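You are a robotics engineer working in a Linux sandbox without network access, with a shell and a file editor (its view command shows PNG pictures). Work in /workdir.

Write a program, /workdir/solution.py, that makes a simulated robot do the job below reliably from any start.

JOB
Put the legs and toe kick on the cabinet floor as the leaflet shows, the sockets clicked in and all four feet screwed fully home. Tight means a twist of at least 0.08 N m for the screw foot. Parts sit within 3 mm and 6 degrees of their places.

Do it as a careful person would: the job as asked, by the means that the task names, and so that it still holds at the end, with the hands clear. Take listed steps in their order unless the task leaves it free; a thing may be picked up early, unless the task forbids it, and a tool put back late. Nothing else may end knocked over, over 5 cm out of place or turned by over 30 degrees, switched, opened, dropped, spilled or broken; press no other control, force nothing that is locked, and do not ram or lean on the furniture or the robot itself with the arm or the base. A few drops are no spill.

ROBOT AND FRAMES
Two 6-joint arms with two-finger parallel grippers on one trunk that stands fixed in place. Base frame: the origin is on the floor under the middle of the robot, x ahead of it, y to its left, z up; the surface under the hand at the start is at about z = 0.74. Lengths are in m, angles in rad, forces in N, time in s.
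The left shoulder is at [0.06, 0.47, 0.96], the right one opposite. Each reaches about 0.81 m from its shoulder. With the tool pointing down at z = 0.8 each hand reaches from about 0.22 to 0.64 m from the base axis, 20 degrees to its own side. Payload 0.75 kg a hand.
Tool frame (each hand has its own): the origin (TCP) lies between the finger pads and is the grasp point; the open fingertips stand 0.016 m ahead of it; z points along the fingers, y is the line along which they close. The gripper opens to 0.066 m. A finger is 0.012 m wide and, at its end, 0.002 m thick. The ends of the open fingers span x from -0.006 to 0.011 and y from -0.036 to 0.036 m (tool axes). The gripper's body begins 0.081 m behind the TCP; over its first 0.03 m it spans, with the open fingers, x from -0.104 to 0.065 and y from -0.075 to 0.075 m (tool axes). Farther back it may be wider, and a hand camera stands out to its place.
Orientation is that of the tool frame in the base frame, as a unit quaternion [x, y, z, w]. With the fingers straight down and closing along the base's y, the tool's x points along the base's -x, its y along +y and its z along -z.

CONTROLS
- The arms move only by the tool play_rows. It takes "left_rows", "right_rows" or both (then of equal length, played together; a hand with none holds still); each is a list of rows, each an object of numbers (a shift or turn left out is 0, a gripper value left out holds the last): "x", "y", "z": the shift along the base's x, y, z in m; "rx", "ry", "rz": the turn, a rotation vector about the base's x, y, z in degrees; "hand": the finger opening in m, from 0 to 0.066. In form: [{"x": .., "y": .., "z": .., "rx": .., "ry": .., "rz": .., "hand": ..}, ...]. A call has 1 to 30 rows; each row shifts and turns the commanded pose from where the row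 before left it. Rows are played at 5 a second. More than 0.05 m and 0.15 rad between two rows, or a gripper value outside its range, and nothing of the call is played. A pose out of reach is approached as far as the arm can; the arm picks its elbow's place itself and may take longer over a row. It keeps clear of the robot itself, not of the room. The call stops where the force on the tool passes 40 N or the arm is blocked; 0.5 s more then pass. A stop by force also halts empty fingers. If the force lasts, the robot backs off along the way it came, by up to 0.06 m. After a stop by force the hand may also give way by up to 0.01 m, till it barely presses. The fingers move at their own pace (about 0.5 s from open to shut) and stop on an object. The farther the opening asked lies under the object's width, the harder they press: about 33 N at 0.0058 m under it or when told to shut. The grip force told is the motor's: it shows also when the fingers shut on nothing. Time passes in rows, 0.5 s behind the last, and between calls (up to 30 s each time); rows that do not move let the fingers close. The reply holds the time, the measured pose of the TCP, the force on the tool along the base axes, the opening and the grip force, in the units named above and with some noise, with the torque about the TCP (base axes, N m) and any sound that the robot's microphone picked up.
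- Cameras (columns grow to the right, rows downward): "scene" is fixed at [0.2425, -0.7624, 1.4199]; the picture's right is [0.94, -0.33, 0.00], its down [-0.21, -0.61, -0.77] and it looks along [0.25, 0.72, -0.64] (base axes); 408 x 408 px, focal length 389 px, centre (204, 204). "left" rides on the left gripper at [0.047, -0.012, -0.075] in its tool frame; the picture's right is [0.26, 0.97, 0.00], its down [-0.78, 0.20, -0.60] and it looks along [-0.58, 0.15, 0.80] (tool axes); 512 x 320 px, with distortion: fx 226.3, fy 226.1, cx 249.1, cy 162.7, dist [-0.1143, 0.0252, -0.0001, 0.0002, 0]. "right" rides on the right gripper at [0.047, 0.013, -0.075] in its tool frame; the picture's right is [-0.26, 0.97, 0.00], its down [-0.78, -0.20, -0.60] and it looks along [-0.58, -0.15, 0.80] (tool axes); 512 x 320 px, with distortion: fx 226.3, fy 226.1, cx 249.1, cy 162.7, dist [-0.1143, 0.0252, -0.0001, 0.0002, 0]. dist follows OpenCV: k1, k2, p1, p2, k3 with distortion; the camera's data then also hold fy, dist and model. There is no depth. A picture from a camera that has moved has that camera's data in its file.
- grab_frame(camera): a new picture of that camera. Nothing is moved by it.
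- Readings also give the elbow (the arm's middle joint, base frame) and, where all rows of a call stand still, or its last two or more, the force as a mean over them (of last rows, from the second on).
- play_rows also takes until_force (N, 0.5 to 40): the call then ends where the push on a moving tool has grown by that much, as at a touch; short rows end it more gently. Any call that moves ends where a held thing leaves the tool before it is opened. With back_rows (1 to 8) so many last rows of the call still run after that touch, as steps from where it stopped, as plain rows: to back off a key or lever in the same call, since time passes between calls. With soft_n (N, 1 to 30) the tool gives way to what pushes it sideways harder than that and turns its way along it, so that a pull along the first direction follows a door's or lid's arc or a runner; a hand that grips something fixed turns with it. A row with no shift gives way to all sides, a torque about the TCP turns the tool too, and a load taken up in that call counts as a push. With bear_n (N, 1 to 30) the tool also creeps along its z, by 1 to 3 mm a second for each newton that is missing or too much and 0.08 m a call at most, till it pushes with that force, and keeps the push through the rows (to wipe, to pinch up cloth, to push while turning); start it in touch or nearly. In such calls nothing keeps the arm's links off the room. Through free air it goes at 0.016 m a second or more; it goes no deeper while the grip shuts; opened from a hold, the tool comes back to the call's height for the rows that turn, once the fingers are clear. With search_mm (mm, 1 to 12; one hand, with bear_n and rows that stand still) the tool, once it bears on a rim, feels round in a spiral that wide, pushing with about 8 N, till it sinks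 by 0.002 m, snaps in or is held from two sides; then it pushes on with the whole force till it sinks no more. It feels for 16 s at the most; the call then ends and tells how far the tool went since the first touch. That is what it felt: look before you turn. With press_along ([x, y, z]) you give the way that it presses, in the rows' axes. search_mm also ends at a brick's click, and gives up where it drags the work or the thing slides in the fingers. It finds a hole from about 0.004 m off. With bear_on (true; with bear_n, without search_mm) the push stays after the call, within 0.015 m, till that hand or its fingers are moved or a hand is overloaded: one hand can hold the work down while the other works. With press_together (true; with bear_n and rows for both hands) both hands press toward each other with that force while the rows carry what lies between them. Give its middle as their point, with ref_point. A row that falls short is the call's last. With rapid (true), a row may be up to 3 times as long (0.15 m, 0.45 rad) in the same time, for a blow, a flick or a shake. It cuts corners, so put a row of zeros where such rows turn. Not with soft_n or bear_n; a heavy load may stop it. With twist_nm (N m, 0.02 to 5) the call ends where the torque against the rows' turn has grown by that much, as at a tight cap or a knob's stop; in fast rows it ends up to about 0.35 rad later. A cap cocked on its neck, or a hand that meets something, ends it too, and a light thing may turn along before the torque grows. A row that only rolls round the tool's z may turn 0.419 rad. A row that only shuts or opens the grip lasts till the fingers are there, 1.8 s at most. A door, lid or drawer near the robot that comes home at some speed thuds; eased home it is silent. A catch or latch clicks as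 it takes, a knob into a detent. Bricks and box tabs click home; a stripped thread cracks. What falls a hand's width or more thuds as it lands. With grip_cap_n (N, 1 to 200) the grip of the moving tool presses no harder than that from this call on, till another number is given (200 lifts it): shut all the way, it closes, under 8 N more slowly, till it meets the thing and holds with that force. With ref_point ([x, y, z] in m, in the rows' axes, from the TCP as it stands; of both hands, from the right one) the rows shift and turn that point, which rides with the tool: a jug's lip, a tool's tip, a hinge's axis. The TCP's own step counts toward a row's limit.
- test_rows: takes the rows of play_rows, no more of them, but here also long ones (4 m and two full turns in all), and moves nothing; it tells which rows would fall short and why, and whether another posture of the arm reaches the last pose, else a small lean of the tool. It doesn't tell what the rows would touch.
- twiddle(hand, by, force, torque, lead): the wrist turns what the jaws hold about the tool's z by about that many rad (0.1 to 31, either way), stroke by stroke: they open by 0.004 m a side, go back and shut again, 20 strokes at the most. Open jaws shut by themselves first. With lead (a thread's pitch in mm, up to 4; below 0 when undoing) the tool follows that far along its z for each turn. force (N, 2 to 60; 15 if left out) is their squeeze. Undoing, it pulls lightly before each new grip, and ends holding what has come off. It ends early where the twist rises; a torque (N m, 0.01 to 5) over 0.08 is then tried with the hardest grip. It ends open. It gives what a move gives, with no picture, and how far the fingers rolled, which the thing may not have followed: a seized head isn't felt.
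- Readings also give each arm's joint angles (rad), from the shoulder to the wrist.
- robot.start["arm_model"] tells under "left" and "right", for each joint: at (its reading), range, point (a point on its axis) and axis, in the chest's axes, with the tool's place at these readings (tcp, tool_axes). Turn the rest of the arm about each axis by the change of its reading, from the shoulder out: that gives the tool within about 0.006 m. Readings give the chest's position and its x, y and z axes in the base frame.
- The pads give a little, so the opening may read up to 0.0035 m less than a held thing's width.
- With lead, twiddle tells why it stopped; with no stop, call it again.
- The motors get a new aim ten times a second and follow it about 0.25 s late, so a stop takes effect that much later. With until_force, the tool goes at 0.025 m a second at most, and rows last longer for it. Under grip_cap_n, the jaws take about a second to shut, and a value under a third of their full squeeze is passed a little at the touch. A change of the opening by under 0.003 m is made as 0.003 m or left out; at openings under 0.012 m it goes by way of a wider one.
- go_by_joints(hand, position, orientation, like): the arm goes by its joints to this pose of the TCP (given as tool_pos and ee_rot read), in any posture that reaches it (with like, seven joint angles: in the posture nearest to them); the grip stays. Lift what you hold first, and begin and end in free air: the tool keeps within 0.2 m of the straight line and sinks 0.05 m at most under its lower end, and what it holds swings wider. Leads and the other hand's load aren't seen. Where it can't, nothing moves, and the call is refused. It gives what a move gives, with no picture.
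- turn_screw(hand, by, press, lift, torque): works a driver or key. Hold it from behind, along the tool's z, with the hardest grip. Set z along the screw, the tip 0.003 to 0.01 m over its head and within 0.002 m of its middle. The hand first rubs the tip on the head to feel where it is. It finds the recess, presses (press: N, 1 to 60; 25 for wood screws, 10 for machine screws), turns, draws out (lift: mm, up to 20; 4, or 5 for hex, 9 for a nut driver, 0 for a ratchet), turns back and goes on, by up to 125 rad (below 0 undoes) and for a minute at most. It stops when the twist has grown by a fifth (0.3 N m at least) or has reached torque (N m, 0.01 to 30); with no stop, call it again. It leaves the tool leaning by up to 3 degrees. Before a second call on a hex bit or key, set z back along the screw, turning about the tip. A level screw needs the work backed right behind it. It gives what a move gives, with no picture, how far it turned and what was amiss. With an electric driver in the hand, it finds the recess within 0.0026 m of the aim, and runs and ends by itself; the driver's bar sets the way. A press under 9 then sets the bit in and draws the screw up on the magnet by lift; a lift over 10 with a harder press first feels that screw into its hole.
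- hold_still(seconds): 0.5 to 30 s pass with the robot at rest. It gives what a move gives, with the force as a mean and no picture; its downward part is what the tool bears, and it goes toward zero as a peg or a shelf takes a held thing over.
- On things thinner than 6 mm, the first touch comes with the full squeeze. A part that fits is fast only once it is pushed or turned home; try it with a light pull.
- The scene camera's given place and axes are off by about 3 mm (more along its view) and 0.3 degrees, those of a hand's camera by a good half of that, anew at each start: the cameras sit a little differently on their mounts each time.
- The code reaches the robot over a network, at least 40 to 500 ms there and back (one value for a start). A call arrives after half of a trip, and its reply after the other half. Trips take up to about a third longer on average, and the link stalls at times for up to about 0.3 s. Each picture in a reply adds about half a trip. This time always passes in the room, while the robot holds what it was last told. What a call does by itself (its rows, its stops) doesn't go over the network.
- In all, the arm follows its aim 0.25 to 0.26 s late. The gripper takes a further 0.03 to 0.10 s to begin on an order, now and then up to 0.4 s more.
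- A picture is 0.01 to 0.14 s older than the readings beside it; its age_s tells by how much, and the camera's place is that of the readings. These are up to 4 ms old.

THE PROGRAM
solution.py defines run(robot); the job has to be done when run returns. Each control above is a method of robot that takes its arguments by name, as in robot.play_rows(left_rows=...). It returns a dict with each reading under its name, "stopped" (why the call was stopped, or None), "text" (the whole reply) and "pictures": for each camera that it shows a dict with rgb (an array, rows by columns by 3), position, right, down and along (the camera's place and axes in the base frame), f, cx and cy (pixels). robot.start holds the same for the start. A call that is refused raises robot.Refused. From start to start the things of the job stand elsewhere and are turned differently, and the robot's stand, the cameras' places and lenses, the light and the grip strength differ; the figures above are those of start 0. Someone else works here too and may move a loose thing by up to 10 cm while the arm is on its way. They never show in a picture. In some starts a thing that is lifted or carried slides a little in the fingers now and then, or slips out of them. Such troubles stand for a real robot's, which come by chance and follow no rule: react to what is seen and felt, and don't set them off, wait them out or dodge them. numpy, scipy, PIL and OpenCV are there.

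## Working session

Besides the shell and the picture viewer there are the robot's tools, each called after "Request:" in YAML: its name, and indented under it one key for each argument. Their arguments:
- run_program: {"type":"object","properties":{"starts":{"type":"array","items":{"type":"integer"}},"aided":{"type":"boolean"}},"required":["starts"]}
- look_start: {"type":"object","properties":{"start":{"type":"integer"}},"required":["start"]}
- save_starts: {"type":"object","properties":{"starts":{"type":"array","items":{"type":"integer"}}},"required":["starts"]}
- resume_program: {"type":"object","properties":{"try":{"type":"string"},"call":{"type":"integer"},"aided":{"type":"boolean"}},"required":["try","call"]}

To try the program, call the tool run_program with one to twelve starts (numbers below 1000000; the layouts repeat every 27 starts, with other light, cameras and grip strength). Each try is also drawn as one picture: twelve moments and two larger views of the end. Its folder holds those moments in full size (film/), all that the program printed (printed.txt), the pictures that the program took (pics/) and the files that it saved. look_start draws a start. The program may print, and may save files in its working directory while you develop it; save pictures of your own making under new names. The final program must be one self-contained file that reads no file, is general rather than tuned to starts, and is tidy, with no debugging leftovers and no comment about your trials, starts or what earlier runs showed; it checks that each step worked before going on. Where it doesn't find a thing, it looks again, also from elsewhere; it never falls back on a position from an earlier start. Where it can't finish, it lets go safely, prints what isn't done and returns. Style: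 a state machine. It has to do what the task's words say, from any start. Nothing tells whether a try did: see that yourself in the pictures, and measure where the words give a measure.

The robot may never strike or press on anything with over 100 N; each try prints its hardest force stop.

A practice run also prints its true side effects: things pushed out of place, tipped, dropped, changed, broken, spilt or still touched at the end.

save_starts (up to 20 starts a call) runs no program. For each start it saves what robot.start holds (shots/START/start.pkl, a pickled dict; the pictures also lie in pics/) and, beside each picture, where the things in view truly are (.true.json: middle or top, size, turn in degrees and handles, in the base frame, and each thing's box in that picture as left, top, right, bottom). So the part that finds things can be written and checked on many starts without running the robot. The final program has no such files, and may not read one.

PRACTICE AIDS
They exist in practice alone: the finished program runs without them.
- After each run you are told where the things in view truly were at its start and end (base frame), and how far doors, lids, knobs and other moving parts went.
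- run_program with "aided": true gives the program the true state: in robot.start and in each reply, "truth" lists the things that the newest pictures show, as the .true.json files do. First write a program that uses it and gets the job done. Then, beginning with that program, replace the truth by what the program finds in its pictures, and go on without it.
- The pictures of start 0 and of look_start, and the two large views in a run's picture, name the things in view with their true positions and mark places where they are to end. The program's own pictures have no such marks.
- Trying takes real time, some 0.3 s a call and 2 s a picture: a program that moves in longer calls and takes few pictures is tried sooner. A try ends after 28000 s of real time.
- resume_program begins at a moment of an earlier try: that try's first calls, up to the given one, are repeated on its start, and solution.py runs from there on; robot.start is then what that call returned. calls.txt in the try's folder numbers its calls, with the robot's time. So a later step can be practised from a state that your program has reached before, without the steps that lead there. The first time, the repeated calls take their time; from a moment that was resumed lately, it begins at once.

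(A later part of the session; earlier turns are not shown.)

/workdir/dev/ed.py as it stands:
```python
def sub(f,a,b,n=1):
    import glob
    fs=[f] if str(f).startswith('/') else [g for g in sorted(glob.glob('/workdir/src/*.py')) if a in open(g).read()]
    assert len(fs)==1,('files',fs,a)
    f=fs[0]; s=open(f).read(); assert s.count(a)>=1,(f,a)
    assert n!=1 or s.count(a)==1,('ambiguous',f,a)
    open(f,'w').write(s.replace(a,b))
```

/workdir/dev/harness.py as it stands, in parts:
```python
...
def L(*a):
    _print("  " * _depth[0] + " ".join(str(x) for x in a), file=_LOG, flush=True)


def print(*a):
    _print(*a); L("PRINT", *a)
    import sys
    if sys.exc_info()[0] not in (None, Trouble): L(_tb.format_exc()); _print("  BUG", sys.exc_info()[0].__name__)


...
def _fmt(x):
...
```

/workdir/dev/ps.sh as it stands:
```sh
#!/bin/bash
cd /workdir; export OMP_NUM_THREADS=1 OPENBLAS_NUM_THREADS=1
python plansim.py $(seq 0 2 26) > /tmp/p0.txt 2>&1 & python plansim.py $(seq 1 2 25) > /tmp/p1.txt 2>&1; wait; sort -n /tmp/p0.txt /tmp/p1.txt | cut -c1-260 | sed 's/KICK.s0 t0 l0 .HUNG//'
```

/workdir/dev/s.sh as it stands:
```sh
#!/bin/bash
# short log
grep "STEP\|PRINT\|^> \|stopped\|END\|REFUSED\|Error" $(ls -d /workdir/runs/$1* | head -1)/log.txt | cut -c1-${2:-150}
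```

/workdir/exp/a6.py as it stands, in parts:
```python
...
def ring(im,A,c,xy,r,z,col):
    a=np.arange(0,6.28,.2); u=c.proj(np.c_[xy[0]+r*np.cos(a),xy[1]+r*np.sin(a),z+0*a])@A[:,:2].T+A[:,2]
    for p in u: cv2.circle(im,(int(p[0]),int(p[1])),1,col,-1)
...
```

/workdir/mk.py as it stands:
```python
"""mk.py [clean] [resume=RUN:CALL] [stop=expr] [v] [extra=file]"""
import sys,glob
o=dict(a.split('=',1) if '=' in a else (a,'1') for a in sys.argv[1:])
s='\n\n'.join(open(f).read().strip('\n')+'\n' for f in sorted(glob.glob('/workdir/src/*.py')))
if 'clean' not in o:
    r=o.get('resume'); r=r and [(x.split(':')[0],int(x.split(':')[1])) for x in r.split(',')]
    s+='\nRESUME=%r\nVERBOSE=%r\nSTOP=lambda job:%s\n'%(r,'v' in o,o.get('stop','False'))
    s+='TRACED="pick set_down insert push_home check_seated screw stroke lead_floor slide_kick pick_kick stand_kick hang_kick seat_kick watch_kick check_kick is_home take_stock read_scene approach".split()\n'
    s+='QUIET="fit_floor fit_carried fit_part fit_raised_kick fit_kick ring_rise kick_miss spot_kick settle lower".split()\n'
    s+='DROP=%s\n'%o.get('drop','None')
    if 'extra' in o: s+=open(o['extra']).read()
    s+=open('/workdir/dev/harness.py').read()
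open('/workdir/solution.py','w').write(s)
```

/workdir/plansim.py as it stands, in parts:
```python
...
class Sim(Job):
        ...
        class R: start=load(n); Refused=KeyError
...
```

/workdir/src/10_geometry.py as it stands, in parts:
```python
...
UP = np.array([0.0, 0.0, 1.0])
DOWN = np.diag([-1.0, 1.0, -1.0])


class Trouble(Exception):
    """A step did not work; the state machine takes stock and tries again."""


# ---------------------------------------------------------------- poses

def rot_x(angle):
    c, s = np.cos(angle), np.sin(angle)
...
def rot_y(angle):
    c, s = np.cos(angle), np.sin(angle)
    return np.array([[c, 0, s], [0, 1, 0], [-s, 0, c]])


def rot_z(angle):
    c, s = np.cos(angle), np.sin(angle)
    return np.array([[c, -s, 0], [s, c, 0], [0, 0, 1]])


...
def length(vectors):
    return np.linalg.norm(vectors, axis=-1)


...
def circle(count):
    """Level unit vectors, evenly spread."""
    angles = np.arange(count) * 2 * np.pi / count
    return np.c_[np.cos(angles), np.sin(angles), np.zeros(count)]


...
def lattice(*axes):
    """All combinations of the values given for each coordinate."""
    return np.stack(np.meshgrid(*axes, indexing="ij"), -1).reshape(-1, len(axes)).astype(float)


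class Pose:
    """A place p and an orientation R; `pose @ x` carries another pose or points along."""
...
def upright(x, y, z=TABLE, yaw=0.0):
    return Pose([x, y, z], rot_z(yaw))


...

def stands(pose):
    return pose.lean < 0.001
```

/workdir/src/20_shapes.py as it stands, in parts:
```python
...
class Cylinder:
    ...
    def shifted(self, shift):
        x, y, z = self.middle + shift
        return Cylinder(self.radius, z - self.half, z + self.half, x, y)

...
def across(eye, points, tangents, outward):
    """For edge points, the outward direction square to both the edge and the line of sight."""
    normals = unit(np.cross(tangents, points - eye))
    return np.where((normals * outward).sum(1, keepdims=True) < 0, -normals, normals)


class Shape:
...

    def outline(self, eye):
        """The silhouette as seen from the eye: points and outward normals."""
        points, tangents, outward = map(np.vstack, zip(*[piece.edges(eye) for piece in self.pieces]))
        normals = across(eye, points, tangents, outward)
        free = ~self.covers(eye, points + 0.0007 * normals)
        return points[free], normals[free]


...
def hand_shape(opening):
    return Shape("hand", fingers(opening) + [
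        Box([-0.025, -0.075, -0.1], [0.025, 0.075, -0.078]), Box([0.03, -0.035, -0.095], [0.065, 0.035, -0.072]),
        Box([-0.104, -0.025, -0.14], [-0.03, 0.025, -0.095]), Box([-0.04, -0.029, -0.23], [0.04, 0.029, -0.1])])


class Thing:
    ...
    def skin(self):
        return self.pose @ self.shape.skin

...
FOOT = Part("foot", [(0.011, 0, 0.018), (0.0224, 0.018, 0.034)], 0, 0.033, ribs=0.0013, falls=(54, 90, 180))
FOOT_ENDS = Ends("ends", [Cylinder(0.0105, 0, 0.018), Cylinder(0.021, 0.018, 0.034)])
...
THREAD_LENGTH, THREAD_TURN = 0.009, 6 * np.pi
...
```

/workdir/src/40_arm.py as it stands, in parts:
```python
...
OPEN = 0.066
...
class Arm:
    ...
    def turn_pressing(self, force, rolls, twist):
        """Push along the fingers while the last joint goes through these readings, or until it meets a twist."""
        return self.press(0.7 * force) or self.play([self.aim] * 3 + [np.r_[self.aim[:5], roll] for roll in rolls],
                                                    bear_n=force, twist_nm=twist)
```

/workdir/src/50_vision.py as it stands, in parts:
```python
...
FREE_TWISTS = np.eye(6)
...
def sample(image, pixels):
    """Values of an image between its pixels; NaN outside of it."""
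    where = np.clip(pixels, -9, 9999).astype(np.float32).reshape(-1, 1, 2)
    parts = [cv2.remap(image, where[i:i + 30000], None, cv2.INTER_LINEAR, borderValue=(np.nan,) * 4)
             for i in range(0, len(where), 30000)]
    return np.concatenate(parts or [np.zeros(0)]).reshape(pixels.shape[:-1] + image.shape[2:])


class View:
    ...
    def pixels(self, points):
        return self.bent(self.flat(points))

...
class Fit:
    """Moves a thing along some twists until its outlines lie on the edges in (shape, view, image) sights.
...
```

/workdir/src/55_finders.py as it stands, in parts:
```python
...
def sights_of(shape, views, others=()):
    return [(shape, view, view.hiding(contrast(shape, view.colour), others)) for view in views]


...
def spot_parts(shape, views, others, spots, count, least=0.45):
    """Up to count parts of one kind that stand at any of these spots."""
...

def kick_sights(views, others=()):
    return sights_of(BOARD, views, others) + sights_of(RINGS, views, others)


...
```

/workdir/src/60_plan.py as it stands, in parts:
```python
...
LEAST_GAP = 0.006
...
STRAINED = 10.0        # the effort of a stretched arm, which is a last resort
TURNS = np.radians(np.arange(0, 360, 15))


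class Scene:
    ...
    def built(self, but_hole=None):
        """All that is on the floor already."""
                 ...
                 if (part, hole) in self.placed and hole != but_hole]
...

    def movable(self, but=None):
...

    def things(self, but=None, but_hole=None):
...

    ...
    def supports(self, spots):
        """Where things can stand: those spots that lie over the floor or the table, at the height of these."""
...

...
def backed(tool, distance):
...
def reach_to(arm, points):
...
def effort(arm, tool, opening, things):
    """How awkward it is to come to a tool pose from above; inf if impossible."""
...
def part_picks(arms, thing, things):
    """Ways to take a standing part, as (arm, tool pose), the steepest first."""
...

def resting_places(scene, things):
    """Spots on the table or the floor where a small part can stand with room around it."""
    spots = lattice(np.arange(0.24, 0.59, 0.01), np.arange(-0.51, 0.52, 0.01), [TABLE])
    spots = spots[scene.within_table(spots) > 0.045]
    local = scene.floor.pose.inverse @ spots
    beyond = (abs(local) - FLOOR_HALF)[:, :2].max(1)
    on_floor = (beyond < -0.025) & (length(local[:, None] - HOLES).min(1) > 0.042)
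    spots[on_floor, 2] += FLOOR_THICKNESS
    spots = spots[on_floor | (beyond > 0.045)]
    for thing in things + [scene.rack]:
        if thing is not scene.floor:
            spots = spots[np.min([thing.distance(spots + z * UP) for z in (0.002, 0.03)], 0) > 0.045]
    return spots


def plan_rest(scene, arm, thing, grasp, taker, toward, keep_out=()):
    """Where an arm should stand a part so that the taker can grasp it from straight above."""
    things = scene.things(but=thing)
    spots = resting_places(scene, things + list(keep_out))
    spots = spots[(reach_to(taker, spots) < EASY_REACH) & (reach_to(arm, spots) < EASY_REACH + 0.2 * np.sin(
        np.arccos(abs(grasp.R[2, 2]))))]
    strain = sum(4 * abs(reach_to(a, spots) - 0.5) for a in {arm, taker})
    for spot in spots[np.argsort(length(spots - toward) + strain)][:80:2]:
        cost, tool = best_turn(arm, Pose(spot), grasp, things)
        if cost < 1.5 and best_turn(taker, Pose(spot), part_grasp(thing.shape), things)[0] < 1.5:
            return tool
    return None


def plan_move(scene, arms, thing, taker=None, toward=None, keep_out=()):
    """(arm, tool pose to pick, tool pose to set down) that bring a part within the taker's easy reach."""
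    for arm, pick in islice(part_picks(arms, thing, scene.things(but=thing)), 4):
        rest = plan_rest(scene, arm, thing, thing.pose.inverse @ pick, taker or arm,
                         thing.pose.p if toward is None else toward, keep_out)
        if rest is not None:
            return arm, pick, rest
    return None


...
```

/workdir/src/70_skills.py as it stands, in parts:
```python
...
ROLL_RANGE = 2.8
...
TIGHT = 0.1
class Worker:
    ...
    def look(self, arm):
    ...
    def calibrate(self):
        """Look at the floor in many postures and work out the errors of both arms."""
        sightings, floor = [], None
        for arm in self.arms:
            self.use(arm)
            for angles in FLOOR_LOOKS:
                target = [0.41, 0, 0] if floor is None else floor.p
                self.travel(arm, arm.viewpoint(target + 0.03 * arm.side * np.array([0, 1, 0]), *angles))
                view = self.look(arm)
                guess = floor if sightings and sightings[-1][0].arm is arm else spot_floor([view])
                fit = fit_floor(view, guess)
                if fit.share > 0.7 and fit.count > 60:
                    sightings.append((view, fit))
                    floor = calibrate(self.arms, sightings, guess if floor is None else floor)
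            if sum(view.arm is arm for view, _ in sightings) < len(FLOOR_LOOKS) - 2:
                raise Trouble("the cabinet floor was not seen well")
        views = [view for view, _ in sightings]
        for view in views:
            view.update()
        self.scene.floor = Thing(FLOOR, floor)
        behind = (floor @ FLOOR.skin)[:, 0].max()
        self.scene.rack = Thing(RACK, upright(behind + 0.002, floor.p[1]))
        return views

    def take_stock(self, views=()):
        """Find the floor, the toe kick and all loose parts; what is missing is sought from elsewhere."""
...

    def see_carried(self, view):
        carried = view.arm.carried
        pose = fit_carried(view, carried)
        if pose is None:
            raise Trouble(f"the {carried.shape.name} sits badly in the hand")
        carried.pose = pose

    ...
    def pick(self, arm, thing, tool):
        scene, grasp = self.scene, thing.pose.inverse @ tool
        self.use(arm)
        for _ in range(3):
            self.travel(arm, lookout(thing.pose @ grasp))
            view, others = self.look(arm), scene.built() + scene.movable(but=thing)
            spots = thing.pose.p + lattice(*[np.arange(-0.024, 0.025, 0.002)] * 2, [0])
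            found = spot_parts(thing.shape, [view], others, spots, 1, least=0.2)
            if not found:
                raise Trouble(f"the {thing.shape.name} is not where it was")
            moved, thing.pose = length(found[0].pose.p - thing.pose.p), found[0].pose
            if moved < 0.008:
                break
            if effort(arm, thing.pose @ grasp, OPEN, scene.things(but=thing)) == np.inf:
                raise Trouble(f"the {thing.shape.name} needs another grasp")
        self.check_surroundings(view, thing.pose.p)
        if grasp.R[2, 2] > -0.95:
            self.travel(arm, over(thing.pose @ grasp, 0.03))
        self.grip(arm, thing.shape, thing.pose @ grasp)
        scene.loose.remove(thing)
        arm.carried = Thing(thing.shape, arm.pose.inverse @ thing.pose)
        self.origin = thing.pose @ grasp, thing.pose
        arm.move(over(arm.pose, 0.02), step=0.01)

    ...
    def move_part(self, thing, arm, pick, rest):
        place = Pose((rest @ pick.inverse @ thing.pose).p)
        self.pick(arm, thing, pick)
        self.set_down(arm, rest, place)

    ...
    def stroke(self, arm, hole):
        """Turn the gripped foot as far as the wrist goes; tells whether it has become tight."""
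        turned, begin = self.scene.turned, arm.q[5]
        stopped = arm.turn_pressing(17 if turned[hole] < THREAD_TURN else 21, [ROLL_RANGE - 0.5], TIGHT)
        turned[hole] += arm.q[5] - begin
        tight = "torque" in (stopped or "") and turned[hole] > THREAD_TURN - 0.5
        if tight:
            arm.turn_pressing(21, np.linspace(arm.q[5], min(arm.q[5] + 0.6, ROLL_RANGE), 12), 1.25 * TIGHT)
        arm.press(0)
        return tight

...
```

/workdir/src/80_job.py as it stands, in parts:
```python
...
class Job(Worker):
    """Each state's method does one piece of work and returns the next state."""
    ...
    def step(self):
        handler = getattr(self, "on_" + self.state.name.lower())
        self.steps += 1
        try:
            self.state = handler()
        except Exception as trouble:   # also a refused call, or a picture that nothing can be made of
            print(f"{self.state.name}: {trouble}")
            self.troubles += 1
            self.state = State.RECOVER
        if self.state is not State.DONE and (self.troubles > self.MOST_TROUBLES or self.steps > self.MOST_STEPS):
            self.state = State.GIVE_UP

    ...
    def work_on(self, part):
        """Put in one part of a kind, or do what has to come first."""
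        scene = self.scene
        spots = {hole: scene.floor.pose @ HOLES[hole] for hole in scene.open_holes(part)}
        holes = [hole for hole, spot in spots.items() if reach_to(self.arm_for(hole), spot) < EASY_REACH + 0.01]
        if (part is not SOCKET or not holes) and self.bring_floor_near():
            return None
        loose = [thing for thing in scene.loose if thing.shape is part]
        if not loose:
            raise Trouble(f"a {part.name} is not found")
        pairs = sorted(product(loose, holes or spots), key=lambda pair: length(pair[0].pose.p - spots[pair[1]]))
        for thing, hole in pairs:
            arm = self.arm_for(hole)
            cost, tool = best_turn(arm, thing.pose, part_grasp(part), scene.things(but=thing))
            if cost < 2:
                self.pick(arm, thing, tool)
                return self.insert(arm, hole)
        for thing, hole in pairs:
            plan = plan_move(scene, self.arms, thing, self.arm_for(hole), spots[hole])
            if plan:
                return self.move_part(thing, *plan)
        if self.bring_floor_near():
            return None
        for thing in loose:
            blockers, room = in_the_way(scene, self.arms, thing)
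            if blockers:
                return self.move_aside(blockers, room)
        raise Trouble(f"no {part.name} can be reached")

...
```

View /workdir/v/a.png

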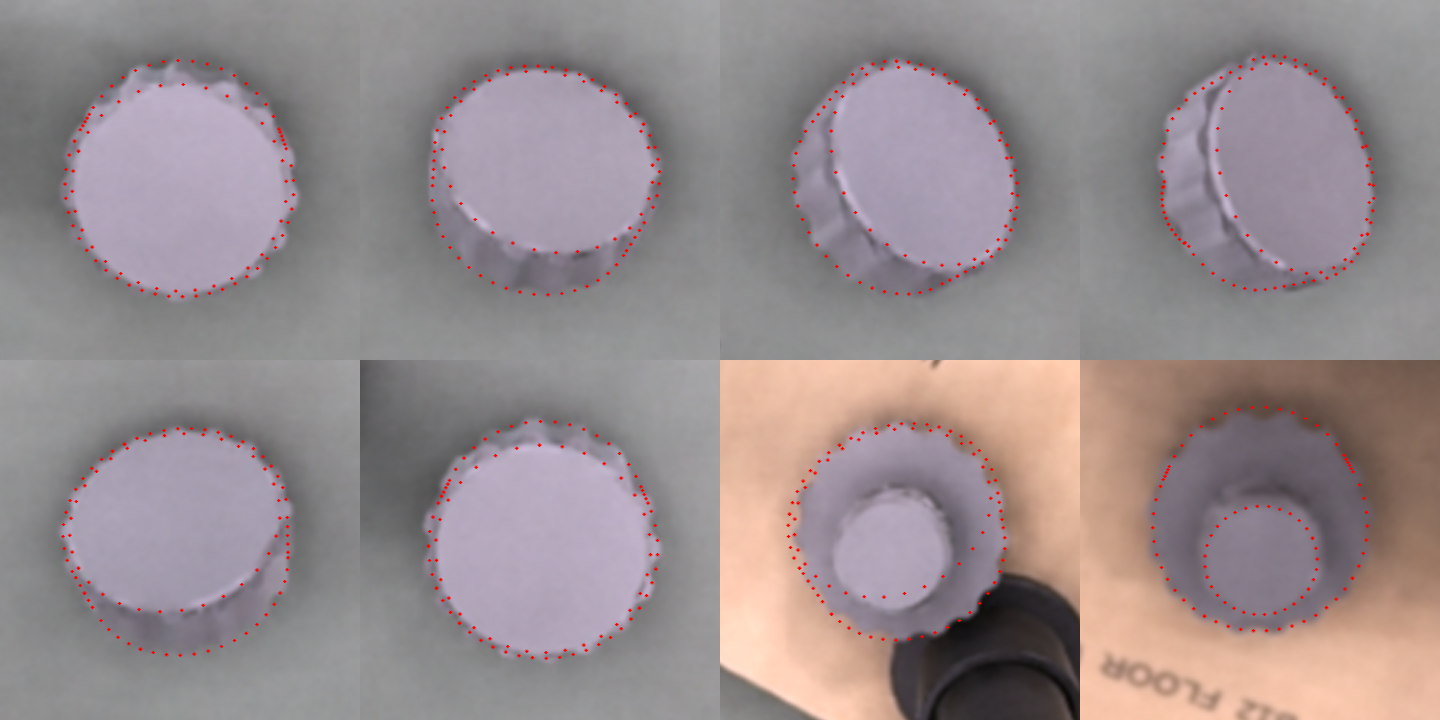

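```bash
cd /workdir; python - <<'E'
exec(open('/workdir/dev/ed.py').read())
sub(0,'''class Trouble(Exception):
    """A step did not work; the state machine takes stock and tries again."""
''','''class Trouble(Exception):
    """A step did not work; the state machine takes stock and tries again."""


class Surprise(Exception):
    """A close look has changed what is known of the scene; the step is planned anew."""
''')
sub(0,'''def kick_sights(views''','''def foot_at_rest(spot, view, others):
    """The pose of a foot at a spot, seen from close by: it stands, lies on its side or is upside down."""
    sights = sights_of(FOOT, [view], others) + sights_of(FOOT_ENDS, [view], others)
    twists, options = FREE_TWISTS[[0, 1, 2, 5]], []
    for rest in FOOT.rests:
        for turn in TURNS[::3] if on_its_side(rest) else [0]:
            pose = Fit(sights[:1], upright(*spot, turn) @ rest, twists, (0.006, 0.006, 0.001, 0.4), (10, 6, 4, 2, 2)).pose
            pose = Fit(sights, pose, twists, (0.002, 0.002, 0.001, 0.2), (4, 3, 2)).pose
            outline, end = (Fit([sight], pose, twists[:3], [0.0005] * 3, (3, 2)).share for sight in sights)
            face = sample(view.colour[..., 1], view.pixels(pose @ FOOT_ENDS.face(pose.inverse @ view.pose.p)))
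            options.append((outline + 0.5 * end - 4 * np.nanstd(face) / np.nanmean(face), pose))
    return max(options, key=lambda option: option[0])[1]


def kick_sights(views''')
sub(0,'''    def outline(self, eye):
        end, z = (self.pieces[-1], self.height) if eye[2] > self.height / 2 else (self.pieces[0], 0)
        rim = end.radius * circle(32) + z * UP
        return rim, across(eye, rim, np.cross(UP, circle(32)), circle(32))
''','''    def ring(self, eye, share):
        end, z = (self.pieces[-1], self.height) if eye[2] > self.height / 2 else (self.pieces[0], 0)
        return share * end.radius * circle(32) + z * UP

    def outline(self, eye):
        return self.ring(eye, 1), across(eye, self.ring(eye, 1), np.cross(UP, circle(32)), circle(32))

    def face(self, eye):
        return np.vstack([self.ring(eye, share) for share in (0.2, 0.4, 0.6, 0.8)])
''')
sub(0,'''def stands(pose):
    return pose.lean < 0.001
''','''def stands(pose):
    return pose.lean < 0.001


def on_its_side(pose):
    return abs(pose.R[2, 2]) < 0.9
''')
sub(0,'''TURNS = np.radians(np.arange(0, 360, 15))
''','')
sub(0,'''DOWN = np.diag([-1.0, 1.0, -1.0])
''','''DOWN = np.diag([-1.0, 1.0, -1.0])
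TURNS = np.radians(np.arange(0, 360, 15))
''')
sub(0,'''def resting_places(scene''','''def fallen_picks(arms, thing, things):
    """(effort, arm, tool pose) for taking a fallen foot across its head, near its centre of weight."""
    axis, picks = thing.pose.R[:, 2], []
    turns = np.arctan2(axis[1], axis[0]) + TURNS[::12 if on_its_side(thing.pose) else 2]
    for arm, turn, tilt, short in product(arms, turns, np.radians(np.arange(-45, 56, 5)), (0.008, 0.016)):
        tool = backed(Pose(thing.pose @ (0.022 * UP), rot_z(turn) @ rot_y(-tilt) @ DOWN), short)
        if (cost := effort(arm, tool, OPEN, things) + 200 * short) < np.inf:
            picks.append((cost, arm, tool))
    return picks


def raisings(arms, thing, things):
    """(arm, tool pose to pick, the same at a spot to set down) that bring a fallen foot toward standing, the best first."""
    picks, axis = fallen_picks(arms, thing, things), thing.pose.R[:, 2]
    for rest in thing.shape.rests:
        options = []
        for (cost, arm, tool), sign in product(picks, (-1, 1)):
            closing = sign * tool.R[:, 1]
            grasp = rest @ Pose(thing.pose.p, np.c_[np.cross(closing, axis), closing, axis]).inverse @ tool
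            if rest.lean < thing.pose.lean + 0.1 and (grasp @ hand_shape(OPEN).skin)[:, 2].min() > 1.5 * LEAST_GAP:
                options.append((cost + (np.pi - grasp.lean) ** 2, arm, tool, grasp))
        yield from (option[1:] for option in sorted(options, key=lambda option: option[0])[:4])


def resting_places(scene''')
sub(0,'''    for arm, pick in islice(part_picks(arms, thing, scene.things(but=thing)), 4):
        rest = plan_rest(scene, arm, thing, thing.pose.inverse @ pick, taker or arm,
                         thing.pose.p if toward is None else toward, keep_out)
''','''    things = scene.things(but=thing)
    picks = ((arm, pick, thing.pose.inverse @ pick) for arm, pick in islice(part_picks(arms, thing, things), 4))
    for arm, pick, grasp in picks if stands(thing.pose) else raisings(arms, thing, things):
        rest = plan_rest(scene, arm, thing, grasp, taker or arm, thing.pose.p if toward is None else toward, keep_out)
''')
sub(0,'''            view, others = self.look(arm), scene.built() + scene.movable(but=thing)
            spots = thing.pose.p + lattice(*[np.arange(-0.024, 0.025, 0.002)] * 2, [0])
            found = spot_parts(thing.shape, [view], others, spots, 1, least=0.2)
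            if not found:
                raise Trouble(f"the {thing.shape.name} is not where it was")
            moved, thing.pose = length(found[0].pose.p - thing.pose.p), found[0].pose
            if moved < 0.008:
                break
''','''            view = self.look(arm)
            if self.see_loose(view, thing) < 0.008:
                break
''')
sub(0,'''        if grasp.R[2, 2] > -0.95:
''','''        if (thing.pose @ grasp).R[2, 2] > -0.95:
''')
sub(0,'''    def see_carried(self, view):''','''    def see_loose(self, view, thing):
        """Find a loose part from close by; returns how far it is from where it was thought to be."""
        part, known, others = thing.shape, thing.pose, self.scene.built() + self.scene.movable(but=thing)
        under = np.r_[(known @ part.head)[:2], thing.skin[:, 2].min()]
        spots = under + lattice(*[np.arange(-0.024, 0.025, 0.002)] * 2, [0])
        found = spot_parts(part, [view], others, spots, 1, least=0.2)
        if not found:
            raise Trouble(f"the {part.name} is not where it was")
        thing.pose = found[0].pose
        if part is FOOT:
            resting = foot_at_rest(self.scene.supports(thing.pose.p[None])[0], view, others)
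            thing.pose = thing.pose if stands(resting) else resting
        if length(thing.pose.R[:, 2] - known.R[:, 2]) > 0.25:
            raise Surprise(f"a {part.name} lies otherwise than was thought")
        shift = thing.pose @ part.head - known @ part.head
        thing.pose = known.shifted(shift)
        return length(shift)

    def see_carried(self, view):''')
sub(0,'''        place = Pose((rest @ pick.inverse @ thing.pose).p)
''','''        place = rest @ pick.inverse @ thing.pose
''')
sub(0,'''            if cost < 2:
                self.pick''','''            if cost < 2 and stands(thing.pose):
                self.pick''')
sub(0,'''        except Exception as trouble:''','''        except Surprise as surprise:
            print(f"{self.state.name}: {surprise}")
        except Exception as trouble:''')
sub(0,'''        stopped = arm.turn_pressing(17 if turned[hole] < THREAD_TURN else 21, [ROLL_RANGE - 0.5], TIGHT)
''','''        force = np.interp(turned[hole] - THREAD_TURN, [-2, 0, 12], [17, 21, 28])
        stopped = arm.turn_pressing(force, [ROLL_RANGE - 0.5], TIGHT)
''')
sub(0,'''            arm.turn_pressing(21, np.linspace(''','''            arm.turn_pressing(max(force, 21), np.linspace(''')
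sub(0,'''        """Turn the gripped foot as far as the wrist goes; tells whether it has become tight."""''',
'''        """Turn the gripped foot as far as the wrist goes; tells whether it has become tight.

        Past the thread's end each stroke presses harder, since the leg must be turning along.
        """''')
E
cat > dev/x_lay.py <<'E'

def _lay(job, thing, rest_i, rng):
    """put a foot from its present rest into another one, at a random turn"""
    sc = job.scene; things = sc.things(but=thing); rest = FOOT.rests[rest_i]; axis = thing.pose.R[:, 2]
    picks = sorted(fallen_picks(job.arms, thing, things), key=lambda p: p[0]); opts = []
    for (cost, arm, tool), sign in product(picks, (-1, 1)):
        closing = sign * tool.R[:, 1]
        grasp = rest @ Pose(thing.pose.p, np.c_[np.cross(closing, axis), closing, axis]).inverse @ tool
        if (grasp @ hand_shape(OPEN).skin)[:, 2].min() > 0.006:
            opts.append((cost + (np.pi - grasp.lean) ** 2, arm, tool, grasp))
    spots = resting_places(sc, things)
    for _, arm, tool, grasp in sorted(opts, key=lambda o: o[0])[:6]:
        for _ in range(300):
            s = spots[rng.integers(len(spots))]
            t = upright(*s, rng.uniform(0, 6.28)) @ grasp
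            if effort(arm, t, OPEN, things) < 3 and reach_to(arm, s) > .3:
                job.move_part(thing, arm, tool, t); L("PRINT laid", _fmt(sc.loose[-1].pose), sc.loose[-1].pose.R[:, 2]); return sc.loose[-1]
    L("PRINT cannot lay"); return None

_feet = Job.on_feet
def _on_feet(job):
    if not hasattr(job, "_todo"):
        job._todo = [(t, way) for t, way in zip([t for t in job.scene.loose if t.shape is FOOT], ([1], [2], [2, 3], [1]))]
        rng = np.random.default_rng(int(job.scene.floor.pose.p[0] * 1e6))
        for t, way in job._todo:
            for i in way:
                for _ in range(3):
                    try: t = t and _lay(job, t, i, rng); break
                    except Surprise as e: L("PRINT surprise in laying", _fmt(t.pose))
        job.take_stock()
    return _feet(job)
Job.on_feet = _on_feet
Job.screw = lambda job, arm, hole: job.scene.tight.add(hole)
E
sed -i 's/QUIET="fit_floor/QUIET="foot_at_rest fit_floor/' mk.py
python mk.py v resume=057_start69:454,057_start66:426,054_start54:437,054_start57:540,054_start60:429,054_start63:388 "stop=job.troubles>4 or job.state.name=='CHECK'" extra=dev/x_lay.py; bash dev/ps.sh | grep -c FAIL
```

```text
0
```

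Request:
resume_program:
  try: "057_start69"
  call: 454
  aided: true

```text
start 69: the program ran to its end; ended at 3086 s after 621 calls; force stops 0; side effects: none; picture: runs/058_start69/film.png
truly, at the start (base frame, m): cabinet floor middle [0.47, -0.055, 0.749], turned -101.0 degrees; cabinet leg middle [0.484, 0.177, 0.782], turned -70.0 degrees; cabinet leg middle [0.435, 0.387, 0.782], turned -122.0 degrees; cabinet leg middle [0.491, -0.401, 0.782], turned 106.0 degrees; cabinet leg middle [0.534, -0.339, 0.782], turned 173.0 degrees; toe kick middle [0.671, -0.08, 0.781], turned -90.0 degrees; leg socket middle [0.338, 0.27, 0.76], turned 72.0 degrees; leg socket middle [0.511, 0.249, 0.76], turned 102.0 degrees; leg socket middle [0.618, 0.195, 0.76], turned -130.0 degrees; leg socket middle [0.669, 0.28, 0.76], turned -92.0 degrees; screw foot middle [0.389, -0.296, 0.757], turned -80.0 degrees; screw foot middle [0.622, -0.373, 0.757], turned 14.0 degrees; screw foot middle [0.404, -0.386, 0.757], turned 157.0 degrees; screw foot middle [0.699, -0.333, 0.757], turned -113.0 degrees
truly, at the end (base frame, m): cabinet floor middle [0.383, -0.013, 0.749], turned -92.0 degrees; cabinet leg middle [0.466, 0.095, 0.806], turned -153.0 degrees; cabinet leg middle [0.336, 0.099, 0.806], turned -178.0 degrees; cabinet leg middle [0.33, -0.121, 0.806], turned 151.0 degrees; cabinet leg middle [0.46, -0.125, 0.806], turned -87.0 degrees; toe kick middle [0.323, -0.011, 0.799], turned -92.0 degrees; leg socket middle [0.466, 0.095, 0.768], turned -11.0 degrees; leg socket middle [0.336, 0.098, 0.768], turned 122.0 degrees; leg socket middle [0.33, -0.121, 0.768], turned -166.0 degrees; leg socket middle [0.46, -0.125, 0.768], turned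 -71.0 degrees; screw foot middle [0.33, -0.121, 0.856], turned 13.0 degrees; screw foot middle [0.336, 0.099, 0.856], turned -100.0 degrees; screw foot middle [0.6, -0.223, 0.764], turned 4.0 degrees; screw foot middle [0.46, -0.125, 0.856], turned 14.0 degrees
FEET: a foot lies otherwise than was thought
  BUG Surprise
FEET: a foot lies otherwise than was thought
  BUG Surprise
FEET: a foot lies otherwise than was thought
  BUG Surprise
FEET: a foot lies otherwise than was thought
  BUG Surprise
FEET: the foot does not go in
FEET: a foot lies otherwise than was thought
  BUG Surprise
FEET: a foot lies otherwise than was thought
  BUG Surprise
FEET: a foot is not found
FEET: a foot is not found
FEET: no foot can be reached
FEET: a foot is not found
troubles 5 calls 1075
```

```bash
cd /workdir && wc -l src/* && dev/s.sh 058 200 | tail -80; grep foot_at_rest runs/058_start69/log.txt | cut -c1-260
```

```text
   133 src/10_geometry.py
   251 src/20_shapes.py
   287 src/40_arm.py
   248 src/50_vision.py
   181 src/55_finders.py
   426 src/60_plan.py
   523 src/70_skills.py
   227 src/80_job.py
  2276 total
> pick R foot@<[ 550. -360.  740.] y0.0 l0.0> <[ 550.  -354.9  768.1] y-90.0 l40.0> #490
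> set_down R <[ 369.7 -372.1  767.5] y-97.4 l50.0> <[ 373.3 -344.2  762.4] y-7.4 l90.0> #499
PRINT laid <[ 373.3 -344.2  762.4] y-7.4 l90.0> [-0.1 -1.   0. ]
> pick R foot@<[ 373.3 -344.2  762.4] y-7.4 l90.0> <[ 372.  -354.8  773.7] y-97.4 l45.0> #507
> set_down R <[ 378.3 -247.7  763.3] y-42.7 l45.0> <[ 370. -240.  774.] y47.3 l0.0> #516
PRINT laid <[ 370. -240.  774.] y47.3 l0.0> [ 0. -0. -1.]
> pick R foot@<[ 560. -430.  740.] y0.0 l0.0> <[ 562.3 -434.   768.6] y120.0 l35.0> #525
> set_down R <[ 540.4 -460.5  769.4] y124.9 l19.0> <[ 552.  -477.2  748.9] y16.2 l54.0> #535
PRINT laid <[ 552.  -477.2  748.9] y16.2 l54.0> [-0.5  0.7  0.6]
> take_stock #542
> pick R foot@<[ 373.7 -240.   737.7] y0.0 l0.0> <[ 373.7 -240.   770.7] y-143.6 l0.0> #603
PRINT FEET: a foot lies otherwise than was thought
STEP FEET call 607 t1700 cpu8
> pick R foot@<[ 441.5 -413.2  736.7] y0.0 l0.0> <[ 441.5 -413.2  769.7] y-171.6 l0.0> #607
PRINT FEET: a foot lies otherwise than was thought
STEP FEET call 609 t1706 cpu8
> pick R foot@<[ 524.9 -478.4  739.6] y0.0 l0.0> <[ 524.9 -478.4  772.6] y178.9 l0.0> #609
PRINT FEET: a foot lies otherwise than was thought
STEP FEET call 611 t1712 cpu8
> pick R foot@<[ 374.1 -240.4  774.8] y-180.0 l0.0> <[ 385.5 -240.4  764.1] y-180.0 l45.0> #611
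> set_down R <[ 510.6 -241.1  773.7] y-46.3 l45.0> <[ 518.  -248.8  762.4] y128.9 l90.0> #618
STEP FEET call 628 t1761 cpu9
> pick R foot@<[ 518.  -248.8  762.4] y128.9 l90.0> <[ 502.3 -232.4  770.4] y133.7 l5.0> #628
> set_down R <[ 496.4 -223.7  768.7] y150.2 l31.0> <[ 508.3 -230.4  748.9] y150.2 l54.0> #638
STEP FEET call 645 t1809 cpu10
> pick R foot@<[ 508.3 -230.4  748.9] y150.2 l54.0> <[ 491.  -220.6  769.6] y150.2 l15.0> #645
PRINT FEET: a foot lies otherwise than was thought
STEP FEET call 647 t1816 cpu11
> pick R foot@<[ 522.6 -224.2  749. ] y101.0 l54.0> <[ 519.2 -206.7  769.9] y-79.0 l0.0> #647
> set_down R <[ 493.3 -225.6  766.7] y-59.8 l54.0> <[ 490. -220.  740.] y120.2 l0.0> #655
STEP FEET call 663 t1860 cpu12
> pick R foot@<[ 490. -220.  740.] y120.2 l0.0> <[ 490. -220.  773.] y-119.8 l0.0> #663
> insert R 3 #671
PRINT FEET: the foot does not go in
STEP RECOVER call 745 t2016 cpu13
> set_down R <[ 490.2 -221.3  773.6] y-119.8 l0.0> <[ 490.2 -221.3  740.6] y120.2 l0.0> #747
> take_stock #755
STEP FEET call 814 t2258 cpu16
> pick R foot@<[ 494.2 -216.5  739.3] y0.0 l0.0> <[ 494.2 -216.5  772.3] y-119.7 l0.0> #814
> insert R 3 #822
STEP FEET call 834 t2307 cpu16
> screw R 3 #834
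STEP FEET call 834 t2307 cpu16
> pick R foot@<[ 441.3 -413.3  736.3] y0.0 l0.0> <[ 441.3 -413.3  769.3] y-171.6 l0.0> #834
PRINT FEET: a foot lies otherwise than was thought
STEP FEET call 837 t2318 cpu17
> pick R foot@<[ 525.3 -478.   739.4] y0.0 l0.0> <[ 525.3 -478.   772.4] y178.9 l0.0> #837
PRINT FEET: a foot lies otherwise than was thought
STEP FEET call 839 t2323 cpu17
> pick R foot@<[ 450.3 -395.4  748.9] y-118.5 l54.0> <[ 439.1 -416.   767.5] y61.5 l45.0> #839
> set_down R <[361.1 -49.5 787.9] y24.6 l9.0> <[360. -50. 758.] y-155.4 l0.0> #847
STEP FEET call 858 t2380 cpu18
> pick R foot@<[360. -50. 758.] y-155.4 l0.0> <[360. -50. 791.] y-155.4 l0.0> #858
> insert R 1 #867
STEP FEET call 879 t2431 cpu18
> screw R 1 #879
STEP FEET call 879 t2431 cpu18
> pick R foot@<[ 544.4 -483.1  752.1] y165.4 l54.0> <[ 524.5 -478.   772.5] y165.4 l20.0> #879
> set_down R <[353.8   7.7 786.6] y149.0 l34.0> <[350.  10. 758.] y149.0 l0.0> #887
STEP FEET call 896 t2474 cpu19
> pick L foot@<[350.  10. 758.] y149.0 l0.0> <[350.  10. 791.] y-177.6 l0.0> #896
> insert L 0 #906
STEP FEET call 919 t2526 cpu20
> screw L 0 #919
STEP FEET call 919 t2526 cpu20
PRINT FEET: a foot is not found
STEP RECOVER call 919 t2526 cpu20
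> take_stock #923
STEP FEET call 982 t2752 cpu22
PRINT FEET: a foot is not found
STEP RECOVER call 982 t2752 cpu22
> take_stock #984
STEP FEET call 1013 t2858 cpu23
PRINT FEET: no foot can be reached
STEP RECOVER call 1013 t2858 cpu23
> take_stock #1015
STEP FEET call 1075 t3085 cpu26
PRINT FEET: a foot is not found
STEP RECOVER call 1075 t3085 cpu26
END call 1075 t3085 cpu26
  =foot_at_rest#459 <[ 385.8 -291.9  739.8] y0.0 l0.0>
  =foot_at_rest#477 <[ 400.3 -384.   739.5] y-0.0 l0.0>
  =foot_at_rest#494 <[ 551.3 -357.9  740.6] y0.0 l0.0>
  =foot_at_rest#510 <[ 371.8 -345.1  761.9] y-97.5 l90.0>
  =foot_at_rest#529 <[ 562.1 -429.9  740.4] y0.0 l0.0>
  =foot_at_rest#607 <[ 374.1 -240.4  774.8] y-180.0 l0.0>
  =foot_at_rest#609 <[ 450.5 -395.6  748. ] y-119.0 l54.0>
  =foot_at_rest#611 <[ 544.8 -482.2  752. ] y167.0 l54.0>
  =foot_at_rest#613 <[ 373.8 -240.5  773.8] y180.0 l0.0>
  =foot_at_rest#632 <[ 540.  -227.1  763.1] y135.6 l90.0>
  =foot_at_rest#634 <[ 539.3 -228.5  761.5] y133.7 l90.0>
  =foot_at_rest#647 <[ 522.6 -224.2  749. ] y101.0 l54.0>
  =foot_at_rest#651 <[ 520.4 -223.7  747.2] y98.1 l54.0>
  =foot_at_rest#666 <[ 489.7 -221.6  742.2] y-0.0 l0.0>
  =foot_at_rest#817 <[ 492.8 -217.6  741.8] y-0.0 l0.0>
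  =foot_at_rest#837 <[ 450.3 -395.4  748.9] y-118.5 l54.0>
  =foot_at_rest#839 <[ 544.4 -483.1  752.1] y165.4 l54.0>
  =foot_at_rest#842 <[ 449.8 -396.4  750.2] y-118.4 l54.0>
  =foot_at_rest#862 <[358.  -47.6 760.4] y0.0 l0.0>
  =foot_at_rest#882 <[ 544.2 -485.2  750.1] y160.4 l54.0>
  =foot_at_rest#901 <[350.5  11.1 758.9] y-0.0 l0.0>
```

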